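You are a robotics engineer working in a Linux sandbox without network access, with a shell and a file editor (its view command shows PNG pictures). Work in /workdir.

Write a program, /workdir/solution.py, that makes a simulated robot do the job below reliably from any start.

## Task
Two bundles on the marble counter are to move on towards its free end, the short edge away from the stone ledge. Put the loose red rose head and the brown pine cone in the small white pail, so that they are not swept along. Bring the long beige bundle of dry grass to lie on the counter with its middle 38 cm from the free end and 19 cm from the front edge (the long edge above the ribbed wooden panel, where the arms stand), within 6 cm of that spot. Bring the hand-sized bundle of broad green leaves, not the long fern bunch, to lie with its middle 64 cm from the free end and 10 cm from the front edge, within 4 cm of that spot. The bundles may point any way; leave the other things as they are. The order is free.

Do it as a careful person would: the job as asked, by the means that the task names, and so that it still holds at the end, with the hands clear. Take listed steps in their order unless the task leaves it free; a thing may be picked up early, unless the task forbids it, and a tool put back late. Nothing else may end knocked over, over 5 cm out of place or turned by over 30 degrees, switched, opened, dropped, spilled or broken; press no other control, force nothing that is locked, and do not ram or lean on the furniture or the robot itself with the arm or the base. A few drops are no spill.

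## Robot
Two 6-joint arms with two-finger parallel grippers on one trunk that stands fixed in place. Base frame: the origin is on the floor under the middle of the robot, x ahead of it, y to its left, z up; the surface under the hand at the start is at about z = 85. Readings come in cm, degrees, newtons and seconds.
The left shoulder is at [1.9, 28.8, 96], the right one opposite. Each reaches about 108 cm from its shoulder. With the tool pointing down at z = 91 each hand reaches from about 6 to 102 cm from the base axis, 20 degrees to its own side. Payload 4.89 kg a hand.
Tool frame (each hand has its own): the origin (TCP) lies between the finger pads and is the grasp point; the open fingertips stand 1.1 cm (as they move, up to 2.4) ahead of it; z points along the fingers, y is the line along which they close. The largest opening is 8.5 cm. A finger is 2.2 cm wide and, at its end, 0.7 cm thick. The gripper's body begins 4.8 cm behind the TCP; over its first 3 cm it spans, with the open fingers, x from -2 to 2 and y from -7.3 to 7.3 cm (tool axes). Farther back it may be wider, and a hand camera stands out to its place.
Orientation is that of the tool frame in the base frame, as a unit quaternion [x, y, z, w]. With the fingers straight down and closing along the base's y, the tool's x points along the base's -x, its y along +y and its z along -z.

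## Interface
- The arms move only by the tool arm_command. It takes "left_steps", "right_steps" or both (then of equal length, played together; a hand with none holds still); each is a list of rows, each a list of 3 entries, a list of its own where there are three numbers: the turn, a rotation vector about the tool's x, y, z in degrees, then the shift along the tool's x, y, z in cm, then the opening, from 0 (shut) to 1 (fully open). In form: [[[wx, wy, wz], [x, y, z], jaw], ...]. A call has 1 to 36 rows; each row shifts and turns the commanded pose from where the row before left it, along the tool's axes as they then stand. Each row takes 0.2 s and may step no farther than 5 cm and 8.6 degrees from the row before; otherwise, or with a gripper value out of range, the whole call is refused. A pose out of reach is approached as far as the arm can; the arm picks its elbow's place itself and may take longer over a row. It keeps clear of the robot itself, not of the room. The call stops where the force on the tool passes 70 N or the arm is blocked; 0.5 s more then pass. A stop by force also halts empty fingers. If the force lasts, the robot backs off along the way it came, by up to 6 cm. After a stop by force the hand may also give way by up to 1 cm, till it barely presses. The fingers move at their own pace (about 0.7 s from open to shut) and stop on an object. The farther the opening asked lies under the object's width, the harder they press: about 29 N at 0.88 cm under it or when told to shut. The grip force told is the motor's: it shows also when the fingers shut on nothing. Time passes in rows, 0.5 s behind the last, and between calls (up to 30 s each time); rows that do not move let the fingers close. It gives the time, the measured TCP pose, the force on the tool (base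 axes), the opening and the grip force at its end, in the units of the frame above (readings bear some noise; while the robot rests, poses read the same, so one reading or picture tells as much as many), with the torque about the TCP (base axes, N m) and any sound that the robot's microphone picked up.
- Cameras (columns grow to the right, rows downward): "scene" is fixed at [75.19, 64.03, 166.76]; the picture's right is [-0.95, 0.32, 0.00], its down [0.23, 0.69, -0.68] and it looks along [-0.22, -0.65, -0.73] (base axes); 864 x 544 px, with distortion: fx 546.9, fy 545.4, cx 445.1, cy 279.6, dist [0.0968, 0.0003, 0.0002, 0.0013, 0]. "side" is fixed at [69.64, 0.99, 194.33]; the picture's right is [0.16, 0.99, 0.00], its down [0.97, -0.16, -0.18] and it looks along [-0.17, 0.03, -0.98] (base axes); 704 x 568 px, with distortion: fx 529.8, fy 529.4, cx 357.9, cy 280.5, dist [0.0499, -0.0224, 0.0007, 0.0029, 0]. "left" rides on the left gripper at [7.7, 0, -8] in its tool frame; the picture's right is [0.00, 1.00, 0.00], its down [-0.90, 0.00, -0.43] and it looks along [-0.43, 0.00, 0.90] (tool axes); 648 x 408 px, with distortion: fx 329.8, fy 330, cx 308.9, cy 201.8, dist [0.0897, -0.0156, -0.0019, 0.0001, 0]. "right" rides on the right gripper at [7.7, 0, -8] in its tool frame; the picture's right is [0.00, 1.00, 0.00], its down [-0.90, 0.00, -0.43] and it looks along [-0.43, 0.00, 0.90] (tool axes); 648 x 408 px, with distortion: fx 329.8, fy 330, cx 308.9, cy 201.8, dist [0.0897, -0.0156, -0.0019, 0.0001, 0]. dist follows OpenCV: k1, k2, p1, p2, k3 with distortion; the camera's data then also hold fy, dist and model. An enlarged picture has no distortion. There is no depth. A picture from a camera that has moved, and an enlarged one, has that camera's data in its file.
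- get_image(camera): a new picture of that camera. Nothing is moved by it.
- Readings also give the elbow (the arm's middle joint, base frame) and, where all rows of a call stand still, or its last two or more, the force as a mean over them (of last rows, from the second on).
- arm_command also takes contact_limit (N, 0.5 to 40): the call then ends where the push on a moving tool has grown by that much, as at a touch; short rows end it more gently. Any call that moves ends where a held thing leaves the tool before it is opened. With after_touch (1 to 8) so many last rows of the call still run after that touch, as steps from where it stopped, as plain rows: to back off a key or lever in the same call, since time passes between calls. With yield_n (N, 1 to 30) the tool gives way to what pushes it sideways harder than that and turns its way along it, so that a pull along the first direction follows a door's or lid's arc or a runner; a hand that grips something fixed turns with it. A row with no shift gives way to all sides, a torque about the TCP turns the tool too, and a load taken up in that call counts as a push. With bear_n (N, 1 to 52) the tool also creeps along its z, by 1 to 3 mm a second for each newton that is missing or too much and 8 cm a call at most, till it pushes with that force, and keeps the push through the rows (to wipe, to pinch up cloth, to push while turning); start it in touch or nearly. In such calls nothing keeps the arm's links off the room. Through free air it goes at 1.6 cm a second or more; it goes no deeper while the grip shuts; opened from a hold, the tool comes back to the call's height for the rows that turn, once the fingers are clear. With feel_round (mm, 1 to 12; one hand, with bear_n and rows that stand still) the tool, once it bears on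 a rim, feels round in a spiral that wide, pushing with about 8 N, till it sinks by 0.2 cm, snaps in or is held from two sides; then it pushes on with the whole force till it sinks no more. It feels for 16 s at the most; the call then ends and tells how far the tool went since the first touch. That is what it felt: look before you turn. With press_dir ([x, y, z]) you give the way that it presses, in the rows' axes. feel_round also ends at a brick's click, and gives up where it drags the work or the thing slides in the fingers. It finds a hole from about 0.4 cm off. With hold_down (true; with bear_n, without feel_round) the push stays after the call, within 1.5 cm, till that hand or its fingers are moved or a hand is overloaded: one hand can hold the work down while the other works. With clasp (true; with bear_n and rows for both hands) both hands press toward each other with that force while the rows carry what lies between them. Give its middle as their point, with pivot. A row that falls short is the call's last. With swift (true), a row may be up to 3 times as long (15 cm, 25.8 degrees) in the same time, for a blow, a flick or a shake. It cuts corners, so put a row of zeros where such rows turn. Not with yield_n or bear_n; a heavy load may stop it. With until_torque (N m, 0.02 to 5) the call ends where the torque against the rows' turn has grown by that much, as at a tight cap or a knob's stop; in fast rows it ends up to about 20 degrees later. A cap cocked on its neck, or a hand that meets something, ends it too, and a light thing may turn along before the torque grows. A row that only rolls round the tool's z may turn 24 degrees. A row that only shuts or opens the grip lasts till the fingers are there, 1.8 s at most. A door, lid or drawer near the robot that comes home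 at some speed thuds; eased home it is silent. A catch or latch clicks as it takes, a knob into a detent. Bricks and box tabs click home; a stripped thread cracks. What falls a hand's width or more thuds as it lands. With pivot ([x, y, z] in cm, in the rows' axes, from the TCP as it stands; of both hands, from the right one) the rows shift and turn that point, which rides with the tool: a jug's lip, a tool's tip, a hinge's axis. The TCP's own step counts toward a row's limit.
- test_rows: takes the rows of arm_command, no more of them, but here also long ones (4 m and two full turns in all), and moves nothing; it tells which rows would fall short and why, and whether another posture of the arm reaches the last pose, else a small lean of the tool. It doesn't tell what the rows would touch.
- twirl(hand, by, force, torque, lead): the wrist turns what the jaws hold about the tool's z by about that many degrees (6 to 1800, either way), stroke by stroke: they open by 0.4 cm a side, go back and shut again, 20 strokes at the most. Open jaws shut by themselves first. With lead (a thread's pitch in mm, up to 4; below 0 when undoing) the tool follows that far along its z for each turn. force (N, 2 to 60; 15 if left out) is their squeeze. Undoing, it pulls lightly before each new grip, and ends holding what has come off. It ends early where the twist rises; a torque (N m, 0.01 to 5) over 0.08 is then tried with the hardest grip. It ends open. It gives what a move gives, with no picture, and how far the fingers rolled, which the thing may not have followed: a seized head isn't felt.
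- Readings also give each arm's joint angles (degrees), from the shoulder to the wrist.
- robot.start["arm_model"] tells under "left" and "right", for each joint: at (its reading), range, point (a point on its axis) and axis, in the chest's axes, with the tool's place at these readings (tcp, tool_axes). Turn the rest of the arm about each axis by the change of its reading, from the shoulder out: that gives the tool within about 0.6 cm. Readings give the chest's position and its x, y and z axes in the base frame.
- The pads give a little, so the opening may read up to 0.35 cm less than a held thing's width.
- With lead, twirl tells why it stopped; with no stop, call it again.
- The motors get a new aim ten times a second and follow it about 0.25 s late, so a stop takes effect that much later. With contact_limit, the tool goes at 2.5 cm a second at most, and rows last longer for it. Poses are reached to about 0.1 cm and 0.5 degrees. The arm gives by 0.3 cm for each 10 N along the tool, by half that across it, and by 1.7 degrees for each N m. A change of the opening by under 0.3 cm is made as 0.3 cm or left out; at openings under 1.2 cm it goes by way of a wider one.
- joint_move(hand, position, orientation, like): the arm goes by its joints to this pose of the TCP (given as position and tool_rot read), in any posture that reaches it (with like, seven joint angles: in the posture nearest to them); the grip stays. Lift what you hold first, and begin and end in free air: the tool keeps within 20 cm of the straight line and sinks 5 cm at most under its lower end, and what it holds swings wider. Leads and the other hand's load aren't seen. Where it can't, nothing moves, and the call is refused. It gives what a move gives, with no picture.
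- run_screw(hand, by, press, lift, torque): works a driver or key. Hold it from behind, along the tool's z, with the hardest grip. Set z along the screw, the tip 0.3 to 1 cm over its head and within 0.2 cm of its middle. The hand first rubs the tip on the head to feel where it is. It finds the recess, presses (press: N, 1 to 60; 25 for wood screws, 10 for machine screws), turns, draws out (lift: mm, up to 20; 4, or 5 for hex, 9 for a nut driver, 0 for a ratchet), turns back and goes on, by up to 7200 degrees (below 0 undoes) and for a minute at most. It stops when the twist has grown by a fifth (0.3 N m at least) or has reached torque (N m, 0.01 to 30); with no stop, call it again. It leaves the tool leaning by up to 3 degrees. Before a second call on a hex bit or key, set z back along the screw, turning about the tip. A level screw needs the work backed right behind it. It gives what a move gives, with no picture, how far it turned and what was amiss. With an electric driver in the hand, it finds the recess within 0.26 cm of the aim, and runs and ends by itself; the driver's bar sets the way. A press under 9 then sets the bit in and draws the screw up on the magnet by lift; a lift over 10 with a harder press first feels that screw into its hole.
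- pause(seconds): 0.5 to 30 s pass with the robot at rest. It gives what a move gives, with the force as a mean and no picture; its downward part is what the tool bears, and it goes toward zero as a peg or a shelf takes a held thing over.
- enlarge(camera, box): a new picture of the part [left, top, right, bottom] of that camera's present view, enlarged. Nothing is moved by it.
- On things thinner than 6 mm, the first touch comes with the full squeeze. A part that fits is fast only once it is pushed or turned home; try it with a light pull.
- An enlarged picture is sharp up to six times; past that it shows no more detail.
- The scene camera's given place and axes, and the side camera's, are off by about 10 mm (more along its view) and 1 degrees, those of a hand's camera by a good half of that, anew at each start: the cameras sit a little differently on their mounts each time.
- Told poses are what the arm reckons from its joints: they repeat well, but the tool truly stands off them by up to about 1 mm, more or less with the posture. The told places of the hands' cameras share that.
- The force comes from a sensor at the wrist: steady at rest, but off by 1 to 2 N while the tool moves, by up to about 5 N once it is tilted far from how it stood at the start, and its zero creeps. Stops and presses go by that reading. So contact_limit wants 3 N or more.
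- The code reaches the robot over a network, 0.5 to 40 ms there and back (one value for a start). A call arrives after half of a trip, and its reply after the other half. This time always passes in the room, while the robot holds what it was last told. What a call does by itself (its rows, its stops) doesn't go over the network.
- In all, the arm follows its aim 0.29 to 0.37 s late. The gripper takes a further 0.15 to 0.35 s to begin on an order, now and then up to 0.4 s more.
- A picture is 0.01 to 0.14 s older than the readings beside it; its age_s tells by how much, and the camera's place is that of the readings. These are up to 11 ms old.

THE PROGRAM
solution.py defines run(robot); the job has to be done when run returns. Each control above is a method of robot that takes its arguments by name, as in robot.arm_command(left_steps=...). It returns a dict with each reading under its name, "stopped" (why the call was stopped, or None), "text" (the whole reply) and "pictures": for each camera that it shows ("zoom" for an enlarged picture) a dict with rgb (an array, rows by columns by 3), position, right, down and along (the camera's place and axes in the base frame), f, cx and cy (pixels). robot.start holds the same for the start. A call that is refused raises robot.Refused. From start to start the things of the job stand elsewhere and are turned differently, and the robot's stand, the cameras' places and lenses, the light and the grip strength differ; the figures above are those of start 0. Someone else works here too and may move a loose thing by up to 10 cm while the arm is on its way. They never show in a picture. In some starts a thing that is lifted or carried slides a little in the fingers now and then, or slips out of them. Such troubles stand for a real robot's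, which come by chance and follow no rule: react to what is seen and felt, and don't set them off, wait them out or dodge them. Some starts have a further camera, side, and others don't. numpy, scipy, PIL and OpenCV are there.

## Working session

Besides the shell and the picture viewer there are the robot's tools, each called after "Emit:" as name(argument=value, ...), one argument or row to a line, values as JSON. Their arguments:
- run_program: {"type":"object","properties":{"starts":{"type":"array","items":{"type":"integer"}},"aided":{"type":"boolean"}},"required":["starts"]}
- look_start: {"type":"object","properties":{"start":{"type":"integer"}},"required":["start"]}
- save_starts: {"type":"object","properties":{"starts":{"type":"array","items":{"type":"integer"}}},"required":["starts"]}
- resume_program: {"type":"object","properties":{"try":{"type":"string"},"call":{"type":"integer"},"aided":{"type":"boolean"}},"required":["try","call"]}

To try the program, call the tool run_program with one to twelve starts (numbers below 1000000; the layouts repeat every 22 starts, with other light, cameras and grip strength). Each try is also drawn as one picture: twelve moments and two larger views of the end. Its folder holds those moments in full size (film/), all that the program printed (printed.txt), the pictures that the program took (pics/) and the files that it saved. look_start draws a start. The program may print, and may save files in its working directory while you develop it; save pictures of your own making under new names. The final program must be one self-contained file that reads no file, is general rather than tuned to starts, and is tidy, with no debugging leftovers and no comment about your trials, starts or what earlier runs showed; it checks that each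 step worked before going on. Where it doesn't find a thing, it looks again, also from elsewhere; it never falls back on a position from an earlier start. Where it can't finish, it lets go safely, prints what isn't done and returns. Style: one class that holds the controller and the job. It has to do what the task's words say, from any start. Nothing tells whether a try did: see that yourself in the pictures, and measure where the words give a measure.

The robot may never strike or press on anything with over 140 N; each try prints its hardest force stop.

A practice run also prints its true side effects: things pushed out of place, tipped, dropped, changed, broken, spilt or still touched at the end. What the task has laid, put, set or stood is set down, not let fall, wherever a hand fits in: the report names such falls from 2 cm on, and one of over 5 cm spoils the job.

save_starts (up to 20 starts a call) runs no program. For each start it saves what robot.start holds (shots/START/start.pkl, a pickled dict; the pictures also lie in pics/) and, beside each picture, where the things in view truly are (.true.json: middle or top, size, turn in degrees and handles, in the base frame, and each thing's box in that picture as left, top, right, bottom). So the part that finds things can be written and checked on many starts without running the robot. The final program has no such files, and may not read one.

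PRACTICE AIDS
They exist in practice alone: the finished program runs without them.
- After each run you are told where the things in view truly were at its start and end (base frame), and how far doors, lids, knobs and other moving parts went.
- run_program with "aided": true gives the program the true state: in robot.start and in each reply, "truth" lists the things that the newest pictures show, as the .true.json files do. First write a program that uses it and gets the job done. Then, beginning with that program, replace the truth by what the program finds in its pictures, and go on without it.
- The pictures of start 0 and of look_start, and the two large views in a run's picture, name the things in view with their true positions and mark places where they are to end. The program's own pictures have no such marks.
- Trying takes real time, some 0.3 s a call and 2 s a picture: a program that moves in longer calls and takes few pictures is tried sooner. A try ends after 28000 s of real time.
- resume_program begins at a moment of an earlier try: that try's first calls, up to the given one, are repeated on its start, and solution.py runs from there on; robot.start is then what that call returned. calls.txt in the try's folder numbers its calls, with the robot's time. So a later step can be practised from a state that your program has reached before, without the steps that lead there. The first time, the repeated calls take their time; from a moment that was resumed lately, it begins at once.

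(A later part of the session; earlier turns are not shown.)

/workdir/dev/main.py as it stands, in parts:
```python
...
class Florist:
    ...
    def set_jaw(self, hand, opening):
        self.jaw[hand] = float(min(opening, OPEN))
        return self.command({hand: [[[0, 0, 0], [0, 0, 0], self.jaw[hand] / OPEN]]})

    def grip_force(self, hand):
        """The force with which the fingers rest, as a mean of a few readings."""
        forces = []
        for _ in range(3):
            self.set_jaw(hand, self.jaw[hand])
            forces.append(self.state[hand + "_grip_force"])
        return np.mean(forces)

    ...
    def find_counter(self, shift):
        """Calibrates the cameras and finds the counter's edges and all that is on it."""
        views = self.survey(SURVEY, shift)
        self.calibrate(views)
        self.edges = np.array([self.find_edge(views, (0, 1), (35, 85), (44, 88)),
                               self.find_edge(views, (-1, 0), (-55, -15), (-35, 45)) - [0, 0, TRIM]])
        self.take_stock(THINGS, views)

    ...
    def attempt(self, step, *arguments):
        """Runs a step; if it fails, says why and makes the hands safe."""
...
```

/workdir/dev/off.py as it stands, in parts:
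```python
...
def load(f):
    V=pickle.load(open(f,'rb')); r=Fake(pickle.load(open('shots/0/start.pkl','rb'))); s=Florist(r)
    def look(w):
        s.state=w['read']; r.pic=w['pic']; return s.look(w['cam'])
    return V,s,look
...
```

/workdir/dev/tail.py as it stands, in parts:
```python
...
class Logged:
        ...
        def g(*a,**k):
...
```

```bash
cd /workdir && python3 - <<'EOF'
import pickle
V=pickle.load(open('runs/041_start5000/views.pkl','rb'))
for i in (16,19,20,21,22,23,24,25,26,27): print(i,V[i]['n'],V[i]['truth']['rose head'])
EOF
ls dev; cat dev/bench.py; cat > dev/c19.py <<'EOF'
import re,glob
for f in sorted(glob.glob('runs/*/log.txt')):
    L=open(f).read().split('\n')
    for i,l in enumerate(L):
        if l.startswith('take_hold rose'):
            seq=[];res='?';lift=''
            for m in L[i+1:]:
                k=re.search(r'n(\d+) \[.*ask([\d.]+) w([\d.]+) g([\d.]+)',m)
                if k: seq.append((int(k[1]),float(k[2]),float(k[3]),float(k[4]),'left the tool' in m))
                if m.startswith('in_pail ->'): res=m[11:]; break
                if 'RAISED' in m: res=m; break
            j=[n for n,s in enumerate(seq) if s[0]>1 and s[1]<4.45]
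            if not j: continue
            j=j[0]; last=seq[j-4:j]; prev=seq[j-9:j-5]
            print(f[5:-8],'ask',last[0][1],'prev w',prev[-1][2],'g',max(p[3] for p in prev),'| w',last[0][2],last[-1][2],'g',[p[3] for p in last],'LEFT' if any(p[4] for p in seq[j-5:j]) else '','| lifted',seq[j][2:4],res[:40])
EOF
python3 dev/c19.py > dev/rose.txt; wc -l dev/rose.txt; grep -c LEFT dev/rose.txt; grep LEFT dev/rose.txt | cut -c1-150 | tail -40
```

```text
16 47 {'name': 'rose head', 'centre': [37.3, 17.7, 86.7], 'size': [3.9, 4.0, 3.5], 'yaw': -174.0, 'tilt': 0, 'foot_top_z': [85.0, 88.5]}
19 54 {'name': 'rose head', 'centre': [37.3, 17.7, 86.7], 'size': [3.9, 4.0, 3.5], 'yaw': -174.0, 'tilt': 0, 'foot_top_z': [85.0, 88.5]}
20 93 {'name': 'rose head', 'centre': [26.1, 71.8, 1.7], 'size': [3.9, 4.0, 3.5], 'yaw': 7.0, 'tilt': 0, 'foot_top_z': [0.0, 3.5]}
21 99 {'name': 'rose head', 'centre': [26.1, 71.8, 1.7], 'size': [3.9, 4.0, 3.5], 'yaw': 7.0, 'tilt': 0, 'foot_top_z': [0.0, 3.5]}
22 102 {'name': 'rose head', 'centre': [26.1, 71.8, 1.7], 'size': [3.9, 4.0, 3.5], 'yaw': 7.0, 'tilt': 0, 'foot_top_z': [0.0, 3.5]}
23 103 {'name': 'rose head', 'centre': [26.1, 71.8, 1.7], 'size': [3.9, 4.0, 3.5], 'yaw': 7.0, 'tilt': 0, 'foot_top_z': [0.0, 3.5]}
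24 105 {'name': 'rose head', 'centre': [26.1, 71.8, 1.7], 'size': [3.9, 4.0, 3.5], 'yaw': 7.0, 'tilt': 0, 'foot_top_z': [0.0, 3.5]}
25 106 {'name': 'rose head', 'centre': [26.1, 71.8, 1.7], 'size': [3.9, 4.0, 3.5], 'yaw': 7.0, 'tilt': 0, 'foot_top_z': [0.0, 3.5]}
26 108 {'name': 'rose head', 'centre': [26.1, 71.8, 1.7], 'size': [3.9, 4.0, 3.5], 'yaw': 7.0, 'tilt': 0, 'foot_top_z': [0.0, 3.5]}
27 109 {'name': 'rose head', 'centre': [26.1, 71.8, 1.7], 'size': [3.9, 4.0, 3.5], 'yaw': 7.0, 'tilt': 0, 'foot_top_z': [0.0, 3.5]}
base.py
bench.py
bench2.py
bench3.py
c1.py
c10.py
c11.py
c12.py
c13.py
c14.py
c15.py
c16.py
c17.py
c18.py
c2.py
c3.py
c4.py
c5.py
c6.py
c7.py
c8.py
c9.py
col.py
core.py
e1.py
e2.py
e3.py
e4.py
e5.py
e6.py
e7.py
fmap.py
insp.pkl
lg.sh
lmap.py
m1.png
m2.png
m3.png
main.py
main_v015.py
main_v016.py
main_v018.py
main_v022.py
main_v024.py
main_v030.py
main_v040.py
mont.py
mounts.pkl
mv.py
off.py
p.out
p1.py
p2.py
p3.py
p4.py
pailviews.pkl
probe.py
probe2.py
prof.py
pv.py
q1.py
r1.py
reach.py
rose.py
rp.py
shape.py
shim.py
sm.py
summ.py
t.png
t2.png
tail.py
tile.py
vw.py

TRIES=12
def HOOK(job,L):
    rng=np.random.default_rng(int(abs(L.start['left_position'][0])*1000+abs(L.start['left_position'][1])*37))
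    left={'cone':3,'rose':3}; stow=job.stow; carry=job.carry_low; cur={}
    N={'cone':'pine cone','rose':'rose head'}
    def stow2(name):
        cur['n']=name
        if cur.pop('dropped',None):
            t=L.truth[N[name]]['centre']; print(f"   {name} lies at pail+{np.round(np.subtract(t,[*job.pail[:2],85]),1).tolist()}")
        return stow(name)
    stow2.__name__='stow'
    def carry2(hand,release):
        carry(hand,release); n=cur['n']
        if left[n]:
            left[n]-=1; p=job.pose(hand); p[2]=rng.uniform(97,106); job.move(hand,[p],step=3.5)
            job.taken_from.pop(hand); job.set_jaw(hand,job.state[hand+'_grip_width']+1.5); cur['dropped']=1
            raise RuntimeError(f'drop {p[2]-85:.0f}')
    job.stow=stow2; job.carry_low=carry2; job.move_bundles=lambda:None
    job.work()
46 dev/rose.txt
9
017_start14 ask 4.1 prev w 4.24 g 0.8 | w 5.04 4.16 g [1.0, 0.6, 0.2, 0.5] LEFT | lifted (4.16, 0.6) put_in_pail RAISED drop 21
017_start16 ask 3.5 prev w 3.65 g 0.5 | w 3.52 3.52 g [0.1, 0.4, 0.4, 0.0] LEFT | lifted (3.52, 0.6) put_in_pail RAISED drop 14
017_start20 ask 3.4 prev w 3.56 g 0.7 | w 4.2 3.44 g [1.2, 0.7, 0.7, 0.2] LEFT | lifted (3.44, 1.0) put_in_pail RAISED drop 14
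018_start1 ask 3.3 prev w 3.43 g 0.7 | w 3.35 3.35 g [0.1, 0.2, 0.0, 0.0] LEFT | lifted (3.35, 0.0) put_in_pail RAISED drop 14
018_start11 ask 3.5 prev w 3.64 g 0.5 | w 3.56 3.56 g [0.2, 1.2, 0.2, 0.8] LEFT | lifted (3.56, 0.3) put_in_pail RAISED drop 14
018_start14 ask 4.0 prev w 4.16 g 0.6 | w 4.8 4.08 g [1.1, 0.2, 0.7, 0.0] LEFT | lifted (4.08, 0.3) True
018_start20 ask 3.5 prev w 3.64 g 0.7 | w 4.48 3.52 g [0.0, 1.0, 0.7, 0.6] LEFT | lifted (3.52, 1.0) put_in_pail RAISED drop 20
018_start6 ask 3.2 prev w 3.37 g 0.1 | w 3.28 3.28 g [0.0, 0.4, 1.0, 0.8] LEFT | lifted (3.28, 1.0) True
023_start11 ask 3.5 prev w 3.64 g 0.7 | w 3.56 3.56 g [0.2, 0.6, 0.2, 0.1] LEFT | lifted (3.56, 0.0) put_in_pail RAISED drop 14Traceback (most recent call last):
  File "/workdir/dev/c19.py", line 15, in <module>
    print(f[5:-8],'ask',last[0][1],'prev w',prev[-1][2],'g',max(p[3] for p in prev),'| w',last[0][2],last[-1][2],'g',[p[3] for p in last],'LEFT' if any(p[4] for p in seq[j-5:j]) else '','| lifted',seq[j][2:4],res[:40])
                                            ~~~~^^^^
IndexError: list index out of range
```

```bash
cd /workdir && cat dev/rose.py | head -70; echo ----; for f in e5 e6 e7; do echo "# $f"; head -40 dev/$f.py; done; ls runs | sed 's/_start.*//' | uniq -c | tr '\n' ' '
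```

```text
import sys,re
for r in sys.argv[1:]:
    on=False; out=''
    for l in open(r+'/log.txt'):
        if re.match(r'take_hold \w+ rose',l): on=True; out+='\n  '
        if l.startswith(('in_pail ','recover')): on=False
        m=re.search(r' n(\d+) .*ask([\d.]+) w([\d.]+) g([-\d.]+)',l)
        if on and m:
            n,a,w,g=int(m[1]),*map(float,m.groups()[1:]); L='L' if 'left the' in l else ''
            closing=abs(a*10-round(a*10))<0.01
            if a<3.85 and (n>1 or L or g>.45 or abs(w-a)>.09): out+=f"{'' if n==1 else '>'}{a:.2f}:{w-a:+.2f}/{g}{L} "
    print(r[5:],out)
----
# e5
def run(robot):
    s=C(robot); arms={h:Arm(robot.start,h) for h in HANDS}
    print([(a.side,a.upper,a.fore,a.link,a.tool) for a in arms.values()],file=s.f)
    for L,R in (([38,25,128,0,0,0],[38,-20,128,0,0,0]),([55,38,120,70,0,0],[62,-20,122,50,8,0]),([64,22,122,-60,8,0],[54,-24,120,-40,0,0]),([45,36,120,0,-15,0],[45,-18,120,0,-15,0])):
        s.move({'left':L,'right':R}); s.pic('left','survey'); s.pic('right','survey')
    park={'left':[40,45,120,0,0,0],'right':[40,-35,120,0,0,0]}
    s.move(park)
    pail=s.T('dye pail')
    def go(h,q,**k): return s.move({h:q},**k)
    for name in ('pine cone','rose head'):
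        c=s.T(name)
        h=min(HANDS,key=lambda h:max(np.linalg.norm(p[:2]-arms[h].base[:2]) for p in (c,pail))); A=arms[h]
        for attempt in range(3):
            c=s.T(name)
            go(h,A.fit(c,0,(-4,0,25))); s.pic(h,'look '+name); c=s.T(name)
            g=A.fit([c[0],c[1],87.8],0,also=8)
            go(h,g+[0,0,6.5,0,0,0]); s.pic(h,'hover '+name)
            if np.linalg.norm(c-s.T(name))>0.7: continue
            go(h,g,step=1,contact_limit=4); s.pic(h,'low '+name)
            if name=='pine cone': d=s.grip(h,2.2)
            else:
                for w in (3.6,3.3,3.0,2.7,2.4):
                    d=s.grip(h,w)
                    if d[h+'_grip_force']>2: break
            if name=='pine cone' and attempt==0:
                q=s.pose(h); q[2]=96; q[0]-=2; q[4:]+=q[4:]*0+[20,0]; go(h,q); s.grip(h,8.5); s.r.pause(seconds=2); q[2]=105; go(h,A.fit(q[:3])); s.pic(h,'fallen'); continue
            d=go(h,A.fit([c[0],c[1],107]),step=3)
            if d[h+'_grip_force']<1: s.grip(h,8.5); s.pic(h,'fallen'); continue
            go(h,A.fit([pail[0],pail[1],100],0,(1,0,12)),step=3); s.pic(h,'pail held '+name); pail=s.T('dye pail')
            go(h,A.fit([pail[0],pail[1],104]),step=3); s.pic(h,'pail over '+name)
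            d=go(h,A.fit([pail[0],pail[1],99],also=5),step=1,contact_limit=4)
            s.grip(h,d[h+'_grip_width']+0.9); go(h,A.fit([pail[0],pail[1],107])); s.grip(h,8.5)
            break
        q=A.fit([pail[0],pail[1],100],0,(3,0,9))
        if np.hypot(*q[4:])>6: q=A.fit([pail[0],pail[1],100],-150 if h=='right' else 150,(3,0,9))
        go(h,q); s.pic(h,'inside'); s.pic(h,'inside zoom',[150,40,480,300])
        go(h,park[h])
    s.save()
# e6
def run(robot):
    s=C(robot); h='right'
    def show(tag,d): return '%.1f:%.2f/%.1f%s '%(tag,d[h+'_grip_width'],d[h+'_grip_force'],'L' if d['stopped'] else '')
    z=[[0,0,0],[0,0,0]]
    q0=s.pose(h)
    for turn,dz in ((-90,0),(-60,0),(-30,0),(30,0),(60,0),(0,0.7),(0,-0.3)):
        s.jaw[h]=6.5
        s.pic(h); c=s.T('rose head')
        q=q0.copy(); q[:2]=c[:2]; q[3]+=turn; q[2]+=dz
        s.move({h:q}); out=''
        for w in np.arange(4.2,2.8,-0.1):
            d=s.upd(robot.arm_command(right_steps=[z+[(w+0.45)/8.5],z+[w/8.5]]))
            if d[h+'_grip_force']>0.45 or d['stopped']: out+=show(w,d)
            if d[h+'_grip_force']>3 or d['stopped']: break
        s.pic(h)
        print(turn,dz,'rel yaw',round(s.truth['rose head']['yaw']-q[3]),s.truth['rose head']['tilt'],out,d['clock'])
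        s.grip(h,6.5)
# e7
def run(robot):
    s=C(robot); h='right'; out=open('out.txt','w')
    def show(tag,d): return '%.1f:%.2f/%.1f%s '%(tag,d[h+'_grip_width'],d[h+'_grip_force'],'L' if d['stopped'] else '')
    z=[[0,0,0],[0,0,0]]
    s.move({'left':[40,45,120,0,0,0]})
    c=s.T('rose head'); s.jaw[h]=6.5; s.move({h:[c[0],c[1],94,0,0,0]}); s.r.pause(seconds=1)
    for rel in (0,22,45,68,90,112,135,158):
        s.jaw[h]=6.5
        s.pic(h); c=s.T('rose head'); yaw=(s.truth['rose head']['yaw']-rel+60)%180-60
        s.move({h:[c[0],c[1],92,yaw,0,0]}); s.move({h:[c[0],c[1],87.45,yaw,0,0]},step=1.5); txt=''
        for w in np.arange(4.1,2.6,-0.1):
            s.upd(robot.arm_command(right_steps=[z+[(w+0.45)/8.5]]))
            d=s.upd(robot.arm_command(right_steps=[z+[w/8.5]]))
            if d[h+'_grip_force']>0.45 or d['stopped']: txt+=show(w,d)
            if d[h+'_grip_force']>3 or d['stopped']: break
        s.pic(h,'grip')
        print('rel',round(s.truth['rose head']['yaw']-yaw),s.truth['rose head']['tilt'],txt,'Fz',d[h+'_wrist_force'][2],file=out,flush=True)
        s.grip(h,6.5); s.move({h:[c[0],c[1],92,yaw,0,0]})
    s.save()
      1 003       1 004       3 005       1 006       8 007       1 008       1 009       1 010       1 011       3 012       1 013       8 014      12 015      12 016       4 017       5 018       1 019       1 020       1 021       5 022       6 023      12 024      10 025       3 026       3 027       6 028       8 029       4 030      11 031       1 032       3 033       3 034       1 035       3 036      11 037      11 038      11 039      11 040       2 041 
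```

```bash
cd /workdir && sed -i 's/            if not j: continue/            if not j or j[0]<10: continue/' dev/c19.py && python3 dev/c19.py > dev/rose.txt; wc -l dev/rose.txt; grep -c LEFT dev/rose.txt; python3 - <<'EOF'
import re,collections,numpy as np
R=[]
for l in open('/workdir/dev/rose.txt'):
    m=re.match(r'(\S+) ask ([\d.]+) prev w ([\d.]+) g ([\d.]+) \| w ([\d.]+) ([\d.]+) g (\[.*?\]) (LEFT)? ?\| lifted \(([\d.]+), ([\d.]+)\) (.*)',l)
    g=np.mean(eval(m[7])[1:]); R.append((m[1],float(m[2]),float(m[6]),g,bool(m[8]),float(m[9]),float(m[10]),m[11]))
kind=lambda r:'ok' if r[7].startswith('True') or 'drop' in r[7] else 'slip' if 'slipped' in r[7] else 'miss' if r[7].startswith('False') else 'other'
print(collections.Counter((kind(r),r[4]) for r in R))
for k in ('ok','slip','miss'):
    print(k,'g hist',np.histogram([r[3] for r in R if kind(r)==k],[0,.2,.4,.55,.8,1,1.5,2,3,5,10,50])[0])
    print(k,'ask hist',sorted(collections.Counter(r[1] for r in R if kind(r)==k).items()))
for r in R:
    if kind(r) in('slip','miss'): print(r[0],r[1:3],round(r[3],2),r[4:7],kind(r))
EOF
```

```text
120 dev/rose.txt
45
Counter({('ok', False): 68, ('ok', True): 41, ('slip', False): 5, ('miss', False): 2, ('other', True): 2, ('miss', True): 2})
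ok g hist [ 8 11 10 29 14 20 15  2  0  0  0]
ok ask hist [(3.2, 5), (3.3, 7), (3.4, 15), (3.5, 14), (3.6, 20), (3.7, 35), (3.8, 5), (3.9, 4), (4.0, 1), (4.1, 2), (4.3, 1)]
slip g hist [0 0 0 2 0 3 0 0 0 0 0]
slip ask hist [(3.4, 1), (3.5, 1), (3.6, 1), (3.7, 2)]
miss g hist [2 1 1 0 0 0 0 0 0 0 0]
miss ask hist [(3.5, 1), (3.7, 2), (4.0, 1)]
022_start0 (4.0, 4.1) 0.03 (False, 4.1, 0.1) miss
022_start12 (3.7, 3.55) 1.37 (False, 3.55, 0.7) slip
026_start151 (3.7, 3.72) 0.47 (True, 3.72, 0.5) miss
030_start145 (3.6, 3.65) 0.8 (False, 3.65, 1.0) slip
030_start145 (3.5, 3.43) 1.43 (False, 3.43, 1.2) slip
034_start140 (3.5, 3.56) 0.33 (False, 3.56, 0.0) miss
034_start143 (3.4, 3.44) 0.67 (False, 3.44, 0.7) slip
036_start143 (3.7, 3.56) 1.47 (False, 3.56, 1.0) slip
041_start5000 (3.7, 3.83) 0.1 (True, 3.73, 0.1) miss
```

```bash
cd /workdir && for r in 008 009 010 011 012 013; do for d in runs/${r}_*; do echo "== $d"; cat $d/printed.txt 2>/dev/null | cut -c1-260 | head -10; cat $d/out.txt 2>/dev/null | cut -c1-260; done; done; grep -n "def squeeze_gently" -A12 dev/main_v015.py
```

```text
== runs/008_start10
3.7 68.5 3.73 0.4 [0.0, 0.3, 0.4]  []
3.3 70.5 3.37 0.5 [-0.1, -0.1, 0.0] ): the held thing left the tool; []
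p 73.6 3.37 0.8 [-0.4, 0.0, 0.1]  []
p 74.6 3.37 0.5 [-0.2, 0.0, 0.3]  []
p 75.7 3.37 1.0 [-0.3, -0.3, 0.1]  []
p 76.7 3.37 0.6 [-0.2, -0.2, 0.1]  []
p 77.7 3.37 0.3 [-0.2, -0.4, 0.3]  []
p 78.8 3.37 0.1 [-0.4, -0.1, 0.2]  []
p 79.8 3.37 0.5 [-0.3, -0.2, 0.3]  []
p 80.8 3.37 0.5 [-0.2, -0.2, 0.3]  []
== runs/009_start10
3.7 68.5 3.73 0.4 [0.0, 0.3, 0.4]  [35.96, 6.89, 87.75]
3.3 70.1 3.33 0.0 [0.0, -0.2, 0.2]  [35.83, 6.71, 87.74]
taken taken 
p 72.6 3.37 1.0 [-0.3, -0.6, 0.3]  [35.84, 6.72, 87.71]
p 73.6 3.37 0.7 [-0.3, -0.6, 0.3]  [35.84, 6.72, 87.71]
== runs/010_start10
3.9 69.6 3.89 0.2 0.1 
  p 70.6 3.89 0.1 0.1 
3.8 73.5 3.8 0.1 0.2 
  p 74.6 3.8 0.0 0.2 
3.7 77.2 3.73 0.1 0.2 
  p 78.3 3.73 0.3 0.2 
3.6 81.1 3.63 0.5 0.6 
  p 82.2 3.63 0.9 0.5 
3.55 84.8 3.6 1.5 0.7 
  p 85.9 3.56 0.5 0.8 
== runs/011_start10
-90 0 rel yaw 131 0 3.7:3.76/0.6 3.6:3.63/1.1L  82.6
-60 0 rel yaw 102 0 3.7:3.73/0.7 3.6:3.70/0.2L  97.6
-30 0 rel yaw 71 0 3.7:3.76/0.5 3.6:3.63/0.6 3.4:3.43/0.8 3.3:3.33/1.4 3.2:3.27/1.2 3.1:3.27/2.1L  123.7
30 0 rel yaw 9 0 3.8:3.80/0.7 3.6:3.63/0.7 3.5:3.56/0.9 3.4:3.46/0.7L  144.4
60 0 rel yaw -20 0 3.7:3.73/0.8 3.6:3.70/0.1L  160.2
0 0.7 rel yaw 44 0 3.1:3.14/0.9 3.0:3.07/0.7 2.9:2.97/2.6 2.8:3.07/7.0L  191.3
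0 -0.3 rel yaw 47 0 3.2:3.07/4.5  212.4
== runs/012_start0
rel -2 0 3.8:3.82/0.7 3.7:3.74/0.1L  Fz 1.7
rel 21 0 3.4:3.43/0.0L  Fz 1.0
rel 49 0 3.5:3.39/3.0 3.4:3.43/1.4 3.3:3.39/1.5 3.2:3.31/1.7 3.1:3.24/2.9 3.0:3.16/3.1  Fz 1.8
rel 66 0 3.4:3.47/0.9 3.3:3.35/1.1L  Fz 1.1
rel 90 0 3.7:3.74/0.8 3.6:3.51/1.6 3.5:3.55/1.5 3.4:3.51/2.1 3.3:3.43/2.2 3.2:3.35/2.9 3.1:3.28/3.1  Fz 2.0
rel 111 0 3.3:3.24/8.7  Fz 1.8
rel 121 0 3.5:3.47/0.2L  Fz 0.8
rel 159 0 3.5:4.02/2.0L  Fz 1.0
== runs/012_start10
rel -1 0 3.9:3.96/0.6 3.8:3.83/0.1L  Fz 0.3
rel 21 0 3.5:3.53/0.0L  Fz -0.3
rel 45 0 3.4:3.40/1.3 3.3:3.27/2.0 3.2:3.23/0.1L  Fz 0.7
rel 65 0 3.3:3.33/0.8 3.2:3.27/1.7 3.1:3.14/0.0L  Fz 0.9
rel 90 0 3.4:3.27/1.6 3.3:3.27/2.0 3.2:3.20/2.2 3.1:3.37/6.8L  Fz 0.9
rel 111 0 3.3:3.33/0.6 3.2:3.20/0.7L  Fz 0.9
rel 131 0 3.5:3.53/1.5 3.4:3.46/1.5 3.3:3.89/1.1L  Fz 0.3
rel -19 0 3.5:3.43/2.0 3.4:3.53/0.4L  Fz 0.8
== runs/012_start35
rel 179 0 3.8:3.73/2.1 3.7:3.76/1.2 3.6:3.67/1.6 3.5:4.36/1.4L  Fz 0.3
rel 21 0 3.7:3.67/0.6 3.6:3.60/0.6 3.5:3.53/0.9 3.4:3.37/3.1  Fz 0.6
rel 48 0 3.5:3.47/1.6 3.4:3.40/2.1 3.3:3.37/2.3 3.2:3.24/1.2L  Fz 0.0
rel 66 0 3.3:3.20/1.8 3.2:3.24/2.1 3.1:3.17/2.1 3.0:3.11/3.1  Fz 1.1
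rel 89 0 3.5:3.53/1.0 3.4:3.47/1.9 3.3:3.31/2.1 3.2:3.24/0.1L  Fz -0.5
rel 108 0 3.1:3.01/1.6 3.0:3.04/1.7 2.9:3.01/2.4 2.8:2.84/0.5L  Fz 0.1
rel 114 0 3.0:3.04/0.6 2.9:2.92/0.0L  Fz 0.0
rel 159 0 3.5:3.56/0.0L  Fz -0.4
== runs/013_start100
stow cone: the pail is no longer where it was seen
recover: it slipped out of the fingers
stow cone: the pail is no longer where it was seen
Done.
272:    def squeeze_gently(self, hand):
273-        """Closes by millimetres, each from a wider opening, until the fingers just touch."""
274-        for width in np.arange(4.3, 2.6, -0.1):
275-            lost_touch = self.set_jaw(hand, width + 0.45)
276-            lost_touch = self.set_jaw(hand, width) or lost_touch
277-            deflected = abs(self.state[hand + "_grip_width"] - width) > 0.095
278-            if self.grip_force(hand) > 0.55 or deflected or lost_touch:
279-                return
280-        raise RuntimeError("the fingers closed on nothing")
281-
282-    def let_go(self, hand, slack):
283-        """Opens a little and draws back along the tool."""
284-        self.taken_from.pop(hand, None)
```

```bash
cd /workdir && ls runs/003* runs/004* runs/005_* runs/006* runs/007_start10 2>/dev/null | tr '\n' ' ' | cut -c1-900; echo; for d in runs/005_* runs/006_*; do echo == $d; grep -n -i -A9 "low rose" $d/log.txt | cut -c1-220 | head -12; done; cat runs/008_start10/solution.py | tail -22; cat runs/009_start10/solution.py | tail -18
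```

```text
runs/003_start0: calls.txt film film.png pics printed.txt solution.py  runs/004_start0: calls.txt film film.png pics printed.txt solution.py  runs/005_start0: calls.txt film film.png pics printed.txt solution.py  runs/005_start22: calls.txt film film.png pics printed.txt solution.py  runs/005_start44: calls.txt film film.png pics printed.txt solution.py  runs/006_start66: calls.txt film film.png log.txt pics printed.txt solution.py views.pkl  runs/007_start10: calls.txt film film.png log.txt pics printed.txt solution.py views.pkl 

== runs/005_start0
== runs/005_start22
== runs/005_start44
== runs/006_start66
    def stretch(self,pose):
        z=attitude(pose)[:,2]; W=pose[:3]-self.tool*z; a=np.radians(self.heading(W))
        n=np.array([-np.sin(a),np.cos(a),0]); u=np.cross(z,n); u/=np.linalg.norm(u)
        v=W-self.link*u-self.base; v-=(v@n)*n
        return np.linalg.norm(v)/(self.upper+self.fore)
    def fit(self,p,turn=0,offset=(0,0,0),least=0,also=0):
        a=self.heading(p); f=np.array([np.cos(np.radians(a)),np.sin(np.radians(a))])
        for lean in range(least,62,2):
            q=np.array([*p,a+turn,*(lean*f)]); q[:3]-=attitude(q)@offset
            if max(self.stretch(q),self.stretch(q+[0,0,also,0,0,0]))<0.985: return q
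import time
def run(robot):
    s=C(robot) if 'left_position' in robot.start else None
    h='right'
    def show(tag,d): print(tag,d['clock'],d[h+'_grip_width'],d[h+'_grip_force'],d[h+'_wrist_force'],(d['stopped'] or '')[28:60],[l for l in d['text'].split('\n') if ':' not in l or 'sound' in l])
    d=robot.arm_command(right_steps=[[[0,0,0],[0,0,0],3.7/8.5]]); show('3.7',d)
    d=robot.arm_command(right_steps=[[[0,0,0],[0.01,0,0],3.3/8.5]]); show('3.3',d)
    ims=[]
    for i in range(16):
        ims.append(robot.get_image(camera=h)['pictures'][h]['rgb'][170:370,210:420,::-1]); time.sleep(0.08)
    cv2.imwrite('film_grip.png',np.vstack([np.hstack(ims[:8]),np.hstack(ims[8:])]))
    for i in range(8): show('p',robot.pause(seconds=0.5))
    def fit(self,p,turn=0,offset=(0,0,0),least=0,also=0):
        a=self.heading(p); f=np.array([np.cos(np.radians(a)),np.sin(np.radians(a))])
        for lean in range(least,62,2):
            q=np.array([*p,a+turn,*(lean*f)]); q[:3]-=attitude(q)@offset
            if max(self.stretch(q),self.stretch(q+[0,0,also,0,0,0]))<0.985: return q
import time
def run(robot):
    h='right'
    def show(tag,d): print(tag,d['clock'],d[h+'_grip_width'],d[h+'_grip_force'],d[h+'_wrist_force'],(d['stopped'] or '')[28:60],d[h+'_position'])
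    d=robot.arm_command(right_steps=[[[0,0,0],[0,0,0],3.7/8.5]]); show('3.7',d)
    ims=[robot.get_image(camera=h)['pictures'][h]['rgb'][170:370,210:420,::-1]]
    d=robot.arm_command(right_steps=[[[0,0,0],[0.2,0,0],3.3/8.5]]); show('3.3',d)
    T=[]
    for i in range(15):
        r=robot.get_image(camera=h); ims.append(r['pictures'][h]['rgb'][170:370,210:420,::-1]); T.append(r['text'][:60]); time.sleep(0.05)
    print(T[0],T[-1],r['taken'])
    cv2.imwrite('film_grip.png',np.vstack([np.hstack(ims[:8]),np.hstack(ims[8:])]))
    for i in range(2): show('p',robot.pause(seconds=0.5))grep: runs/005_start0/log.txt: No such file or directory
grep: runs/005_start22/log.txt: No such file or directory
grep: runs/005_start44/log.txt: No such file or directory
```

```bash
cd /workdir && for d in runs/003_* runs/004_* runs/005_*; do echo == $d; cut -c1-200 $d/printed.txt | head -24; done; echo; for d in runs/007_*; do echo == $d; grep -E "w[23]\.[0-9]" $d/log.txt | tail -7 | cut -c1-200; done | head -70
```

```text
== runs/003_start0
[{'name': 'rose head', 'centre': [39.9, -5.7, 86.7], 'size': [3.9, 4.0, 3.5], 'yaw': 116.0, 'tilt': 0, 'foot_top_z': [85.0, 88.5]}, {'name': 'dye pail', 'centre': [81.3, -0.6, 92.5], 'size': [13.2, 12
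left go [ 45.  35. 124.] -> [ 44.96  34.98 124.03] ang 0.4 F [-0.7, -0.1, 0.0] w 8.5 0.0 stop None [] t 1.8
clock: 1.8
left_position: [44.96, 34.98, 124.03]
left_tool_rot: [0.0, 1.0, -0.003, 0.001]
left_wrist_force: [-0.7, -0.1, 0.0]
left_ft_torque: [0.02, -0.1, 0.01]
left_grip_width: 8.5
left_grip_force: 0.0
left_joint angles: [-9.8, -14.2, 0.0, 87.9, 73.7, 89.7, -9.7]
left_elbow: [-4.2, 39.51, 137.21]
right_position: [44.32, -16.86, 125.69]
right_tool_rot: [0.0, 1.0, 0.0, 0.001]
right_wrist_force: [0.1, -0.1, -0.9]
right_ft_torque: [0.02, 0.02, 0.0]
right_grip_width: 8.5
right_grip_force: 0.1
right_joint angles: [16.3, -4.9, 0.0, 77.9, 73.0, 90.0, 16.3]
right_elbow: [2.3, -42.39, 138.3]
left joints allow a turn about the tool's z of: [160.0, -180.0]
chest position: [0.01, 0.01, 95.99]
chest axes: [[1.0, 0.0001, 0.0], [-0.0001, 1.0, 0.0], [0.0, 0.0, 1.0]]
dict_keys(['stopped', 'text', 'clock', 'left_position', 'left_tool_rot', 'left_wrist_force', 'left_ft_torque', 'left_grip_width', 'left_grip_force', 'left_joint angles', 'left_elbow', 'right_position'
right go [ 39.9  -5.7 100. ] -> [39.84 -5.75 99.94] ang 0.1 F [0.1, -0.6, 0.6] w 8.5 0.1 stop None [] t 3.9
== runs/004_start0
left go [ 45.  35. 124.] -> [ 45.01  34.98 124.02] ang 0.4 F [-0.4, -0.5, -0.3] w 8.5 0.0 stop None [] t 1.8
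right go [ 74.  -16.8 108. ] -> [ 73.98 -16.74 107.99] ang 0.1 F [0.9, -0.2, 1.1] w 8.5 0.0 stop None [] t 4.0
right grip 6.5 -> 6.51 0.1 F [0.4, -0.6, 0.7] None t 5.3
right go [ 74.  -16.8  87.8] -> [ 74.01 -16.72  87.78] ang 0.1 F [-0.6, -1.3, 0.5] w 6.51 0.0 stop None [] t 8.2
right grip 4.5 -> 4.52 0.1 F [0.2, -1.1, 1.2] None t 9.7
right grip 4.2 -> 4.21 0.0 F [-0.2, -1.5, 0.9] None t 11.3
right grip 3.9 -> 3.94 0.6 F [0.3, -1.1, 1.3] None t 12.8
right grip 3.6 -> 3.94 16.3 F [0.2, -1.3, 1.2] None t 14.8
right go [ 74.  -16.8 105. ] -> [ 73.96 -16.85 105.  ] ang 0.1 F [0.8, 0.4, 0.3] w 3.94 16.5 stop None [] t 17.3
right go [ 81.3  -0.6 104. ] -> [ 81.3   -0.54 104.01] ang 0.5 F [0.1, -0.6, 0.8] w 3.63 0.1 stop stopped in row 4 (right hand): the held thing left the tool; the commanded pose is now the measured on
right grip 5.13 -> 5.11 0.1 F [0.0, -0.8, 0.0] None t 20.0
[]
right go [ 39.9  -5.7 104. ] -> [ 39.85  -5.77 104.01] ang 0.2 F [1.2, -0.1, 0.7] w 5.11 0.0 stop None [] t 22.9
right grip 6.5 -> 6.51 0.0 F [1.3, -0.1, 1.1] None t 24.0
right go [39.9 -5.7 87.8] -> [39.88 -5.73 87.86] ang 0.2 F [0.8, -0.2, 0.6] w 6.51 0.0 stop None [] t 26.4
right grip 3.6 -> 3.63 0.0 F [0.8, -1.0, 0.7] None t 27.9
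right grip 3.3 -> 3.31 0.0 F [0.8, -0.7, 0.5] None t 29.5
right grip 3.0 -> 3.16 2.4 F [0.4, -1.0, 1.0] None t 30.8
right grip 2.7 -> 2.96 4.6 F [0.5, -0.8, 1.1] None t 31.9
right grip 2.4 -> 2.77 7.9 F [0.4, -1.0, 4.0] None t 33.0
right go [ 39.9  -5.7 105. ] -> [ 39.88  -5.75 104.94] ang 0.0 F [0.6, -0.2, 0.7] w 2.73 7.1 stop None [] t 34.5
right go [ 81.3  -0.6 104. ] -> [ 81.29  -0.45 104.18] ang 0.0 F [0.5, -0.1, 0.2] w 2.73 7.0 stop None [] t 37.3
right grip 4.23 -> 4.21 0.0 F [0.5, -0.4, 0.8] None t 38.5
right go [ 45.4 -29.7 104. ] -> [ 45.4  -29.75 103.9 ] ang 0.5 F [0.9, -0.6, 0.5] w 4.21 0.0 stop None [] t 41.8
== runs/005_start0
left go [ 45.  40. 124.] -> [ 44.98  40.02 124.03] ang 0.3 F [-0.5, 0.1, 0.0] w 8.5 0.1 stop None [] t 2.1
right go [ 74.  -16.8 108. ] -> [ 74.01 -16.83 107.92] ang 0.1 F [0.6, -0.7, 0.9] w 8.5 0.0 stop None [] t 4.4
right grip 6.5 -> 6.51 0.0 F [0.9, -0.2, 0.9] None t 5.7
right go [ 74.  -16.8  87.6] -> [ 74.04 -16.82  87.58] ang 0.1 F [0.7, 0.8, 1.0] w 6.51 0.0 stop None [] t 8.6
right grip 3.0 -> 3.0 0.2 F [0.6, 0.6, 1.0] None t 10.5
right go [ 74.  -16.8  91. ] -> [ 73.95 -16.82  91.02] ang 0.1 F [0.7, 0.1, 0.7] w 3.04 0.0 stop None [] t 11.6
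     [77.3, -21.9, 87.8] 0
right go [ 74.  -21.8  91. ] -> [ 74.05 -21.77  91.02] ang 0.2 F [0.4, -0.6, 0.5] w 3.0 0.0 stop None [] t 12.9
     [77.3, -21.9, 87.8] 0
right go [ 74.  -21.8 105. ] -> [ 73.95 -21.81 104.99] ang 0.1 F [0.7, -0.2, 0.5] w 3.04 0.0 stop None [] t 15.0
     [77.3, -21.9, 87.8] 0
right go [ 70.  -16.8 105. ] -> [ 70.   -16.75 105.  ] ang 0.1 F [0.5, -0.9, 0.0] w 3.0 0.1 stop None [] t 16.6
     [77.3, -21.9, 87.8] 0
right go [ 74.  -21.8 105. ] -> [ 74.07 -21.82 104.97] ang 0.3 F [0.1, -0.7, 0.6] w 3.04 0.1 stop None [] t 18.1
     [77.3, -21.9, 87.8] 0
right go [ 74.  -21.8  91. ] -> [ 73.94 -21.77  90.96] ang 0.3 F [0.9, -0.5, 0.8] w 3.0 0.1 stop None [] t 20.2
     [77.3, -21.9, 87.8] 0
right go [ 74.  -16.8  91. ] -> [ 73.95 -16.78  91.  ] ang 0.4 F [0.5, -0.3, 0.8] w 3.0 0.0 stop None [] t 21.5
     [77.3, -21.9, 87.8] 0
right go [ 74.  -16.8  87.7] -> [ 74.03 -16.77  87.74] ang 0.3 F [1.3, 0.0, 1.2] w 3.0 0.0 stop None [] t 22.6
     [77.3, -21.9, 87.8] 0
right grip 6.5 -> 6.51 0.1 F [1.3, 0.0, 1.1] None t 23.9
right go [ 74.03 -16.77 105.  ] -> [ 74.04 -16.89 105.06] ang 0.2 F [0.3, -0.4, 0.5] w 6.51 0.1 stop None [] t 25.4
right go [ 39.9  -5.7 104. ] -> [ 39.85  -5.65 103.94] ang 0.3 F [0.5, -1.4, 0.5] w 6.51 0.0 stop None [] t 27.7
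== runs/005_start22
left go [ 45.  40. 124.] -> [ 44.9   40.   123.98] ang 0.4 F [0.2, -0.3, -0.2] w 8.53 0.1 stop None [] t 1.7
right go [ 74.  -16.8 108. ] -> [ 73.97 -16.8  108.03] ang 0.1 F [0.1, -0.1, 1.0] w 8.53 0.0 stop None [] t 4.0
right grip 6.5 -> 6.52 0.1 F [0.6, 1.4, 1.6] None t 5.2
right go [ 74.  -16.8  87.6] -> [ 74.01 -16.76  87.91] ang 0.5 F [-1.6, 1.3, 8.2] w 7.08 2.4 stop None [] t 8.1
right grip 3.0 -> 3.6 1.4 F [-4.8, 2.9, 17.6] None t 14.1
right go [ 74.  -16.8  91. ] -> [ 73.97 -16.95  90.38] ang 0.2 F [-0.8, 2.0, 4.5] w 3.36 0.1 stop None [] t 15.1
     [75.6, -18.9, 88.5] 41
right go [ 74.  -21.8  91. ] -> [ 74.08 -21.87  90.81] ang 0.4 F [0.1, 1.1, 0.3] w 3.08 0.2 stop None [] t 16.4
     [76.6, -22.8, 87.8] 0
right go [ 74.  -21.8 105. ] -> [ 74.01 -21.88 104.91] ang 0.6 F [-0.4, 0.7, 0.3] w 3.04 0.1 stop None [] t 18.7
     [76.6, -22.8, 87.8] 0
right go [ 70.  -16.8 105. ] -> [ 69.89 -16.79 105.01] ang 0.6 F [0.3, 0.2, 0.0] w 3.04 0.1 stop None [] t 20.2
     [76.6, -22.8, 87.8] 0
right go [ 74.  -21.8 105. ] -> [ 74.01 -21.76 104.99] ang 0.3 F [0.4, 0.9, 0.7] w 3.04 0.0 stop None [] t 21.7
     [76.6, -22.8, 87.8] 0
right go [ 74.  -21.8  91. ] -> [ 74.02 -21.85  90.99] ang 0.3 F [-0.2, -0.3, 0.5] w 3.04 0.0 stop None [] t 23.8
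     [76.6, -22.8, 87.8] 0
right go [ 74.  -16.8  91. ] -> [ 73.93 -16.85  90.99] ang 0.3 F [0.2, 0.1, 0.2] w 3.04 0.1 stop None [] t 25.1
     [76.6, -22.8, 87.8] 0
right go [ 74.  -16.8  87.7] -> [ 74.11 -16.78  87.79] ang 0.5 F [0.2, 0.4, 0.9] w 3.04 0.0 stop None [] t 26.4
     [76.6, -22.8, 87.8] 0
right grip 6.5 -> 6.57 0.1 F [0.7, 0.4, 0.8] None t 27.7
right go [ 74.09 -16.78 105.  ] -> [ 74.02 -16.8  105.05] ang 0.3 F [0.5, 0.5, 0.4] w 6.57 0.0 stop None [] t 29.1
right go [ 39.9  -5.7 104. ] -> [ 39.83  -5.66 103.92] ang 0.2 F [0.2, -0.6, 0.9] w 6.57 0.0 stop None [] t 31.5
== runs/005_start44
left go [ 45.  40. 124.] -> [ 45.02  40.01 124.  ] ang 0.3 F [-0.3, -0.1, 0.1] w 8.52 0.1 stop None [] t 2.0
right go [ 74.  -16.8 108. ] -> [ 74.   -16.8  107.95] ang 0.2 F [-0.1, 0.1, -0.4] w 8.52 0.1 stop None [] t 4.2
right grip 6.5 -> 6.52 0.0 F [-0.3, 0.5, 0.0] None t 5.5
right go [ 74.  -16.8  87.6] -> [ 73.99 -16.83  87.62] ang 0.2 F [0.0, 0.6, 0.0] w 6.52 0.0 stop None [] t 8.4
right grip 3.0 -> 4.04 33.3 F [0.1, 0.5, 0.3] None t 10.3
right go [ 74.  -16.8  91. ] -> [ 74.01 -16.81  91.03] ang 0.3 F [-0.1, 0.4, -0.8] w 4.04 33.9 stop None [] t 11.6
     [74.0, -16.8, 91.2] 1
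right go [ 74.  -21.8  91. ] -> [ 73.99 -21.76  90.98] ang 0.2 F [-0.5, 0.9, -0.5] w 4.04 32.9 stop None [] t 12.9
     [74.0, -21.8, 91.2] 1
right go [ 74.  -21.8 105. ] -> [ 73.94 -21.77 104.98] ang 0.2 F [0.2, 0.3, -0.8] w 4.04 32.4 stop None [] t 15.2
     [74.0, -21.8, 105.2] 1
right go [ 70.  -16.8 105. ] -> [ 70.04 -16.8  104.93] ang 0.2 F [0.1, 0.3, -0.8] w 4.04 33.0 stop None [] t 16.7
     [70.0, -16.9, 105.1] 1
right go [ 74.  -21.8 105. ] -> [ 73.98 -21.81 105.12] ang 0.5 F [-0.3, 0.3, -1.2] w 4.04 33.3 stop None [] t 18.2
     [74.0, -21.8, 105.3] 0
right go [ 74.  -21.8  91. ] -> [ 74.03 -21.73  91.01] ang 0.4 F [0.2, 0.6, -0.1] w 4.04 32.9 stop None [] t 20.6
     [74.0, -21.8, 91.2] 1
right go [ 74.  -16.8  91. ] -> [ 73.96 -16.83  90.93] ang 0.2 F [-0.2, 0.1, -0.3] w 4.04 33.3 stop None [] t 21.9
     [73.9, -16.9, 91.1] 1
right go [ 74.  -16.8  87.7] -> [ 74.02 -16.83  87.73] ang 0.6 F [0.4, 0.5, -0.2] w 4.04 33.5 stop None [] t 23.0
     [74.0, -16.9, 87.9] 0
right grip 6.5 -> 6.48 0.1 F [0.2, 0.5, 0.1] None t 24.3
right go [ 74.02 -16.83 105.  ] -> [ 74.01 -16.85 105.  ] ang 0.1 F [-0.1, 0.6, -1.0] w 6.48 0.0 stop None [] t 25.8
right go [ 39.9  -5.7 104. ] -> [ 39.91  -5.71 104.08] ang 0.2 F [0.5, 0.7, -0.6] w 6.48 0.2 stop None [] t 28.0

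== runs/007_start10
== runs/007_start13
== runs/007_start16
== runs/007_start18
== runs/007_start3
== runs/007_start5
== runs/007_start7
== runs/007_start8
```

```bash
cd /workdir && cat > dev/bench4.py <<'EOF'


def HOOK(job,L):
    target=[1.5,2.5,3.5,5.0][int(abs(L.start['left_position'][0])*100+abs(L.start['left_position'][1])*100)%4]
    def squeeze(hand):
        txt=''; top=0
        for width in np.arange(4.3,2.3,-0.1):
            a=job.set_jaw(hand,width+0.45); b=job.set_jaw(hand,width); g0=job.state[hand+'_grip_force']; w0=job.state[hand+'_grip_width']
            g=job.grip_force(hand); top=max(top,g,g0)
            if g>0.3 or a or b: txt+=f" {width:.1f}:{job.state[hand+'_grip_width']-width:+.2f}/{g:.1f}{'L' if a or b else ''}"
            if g>target: break
        print('target',target,'top',round(top,1),txt)
    job.squeeze_gently=squeeze
    job.find_counter(0); job.attempt(job.stow,'rose')
EOF
cat dev/main.py dev/tail.py dev/bench4.py > solution.py
```

```text
(no output)
```

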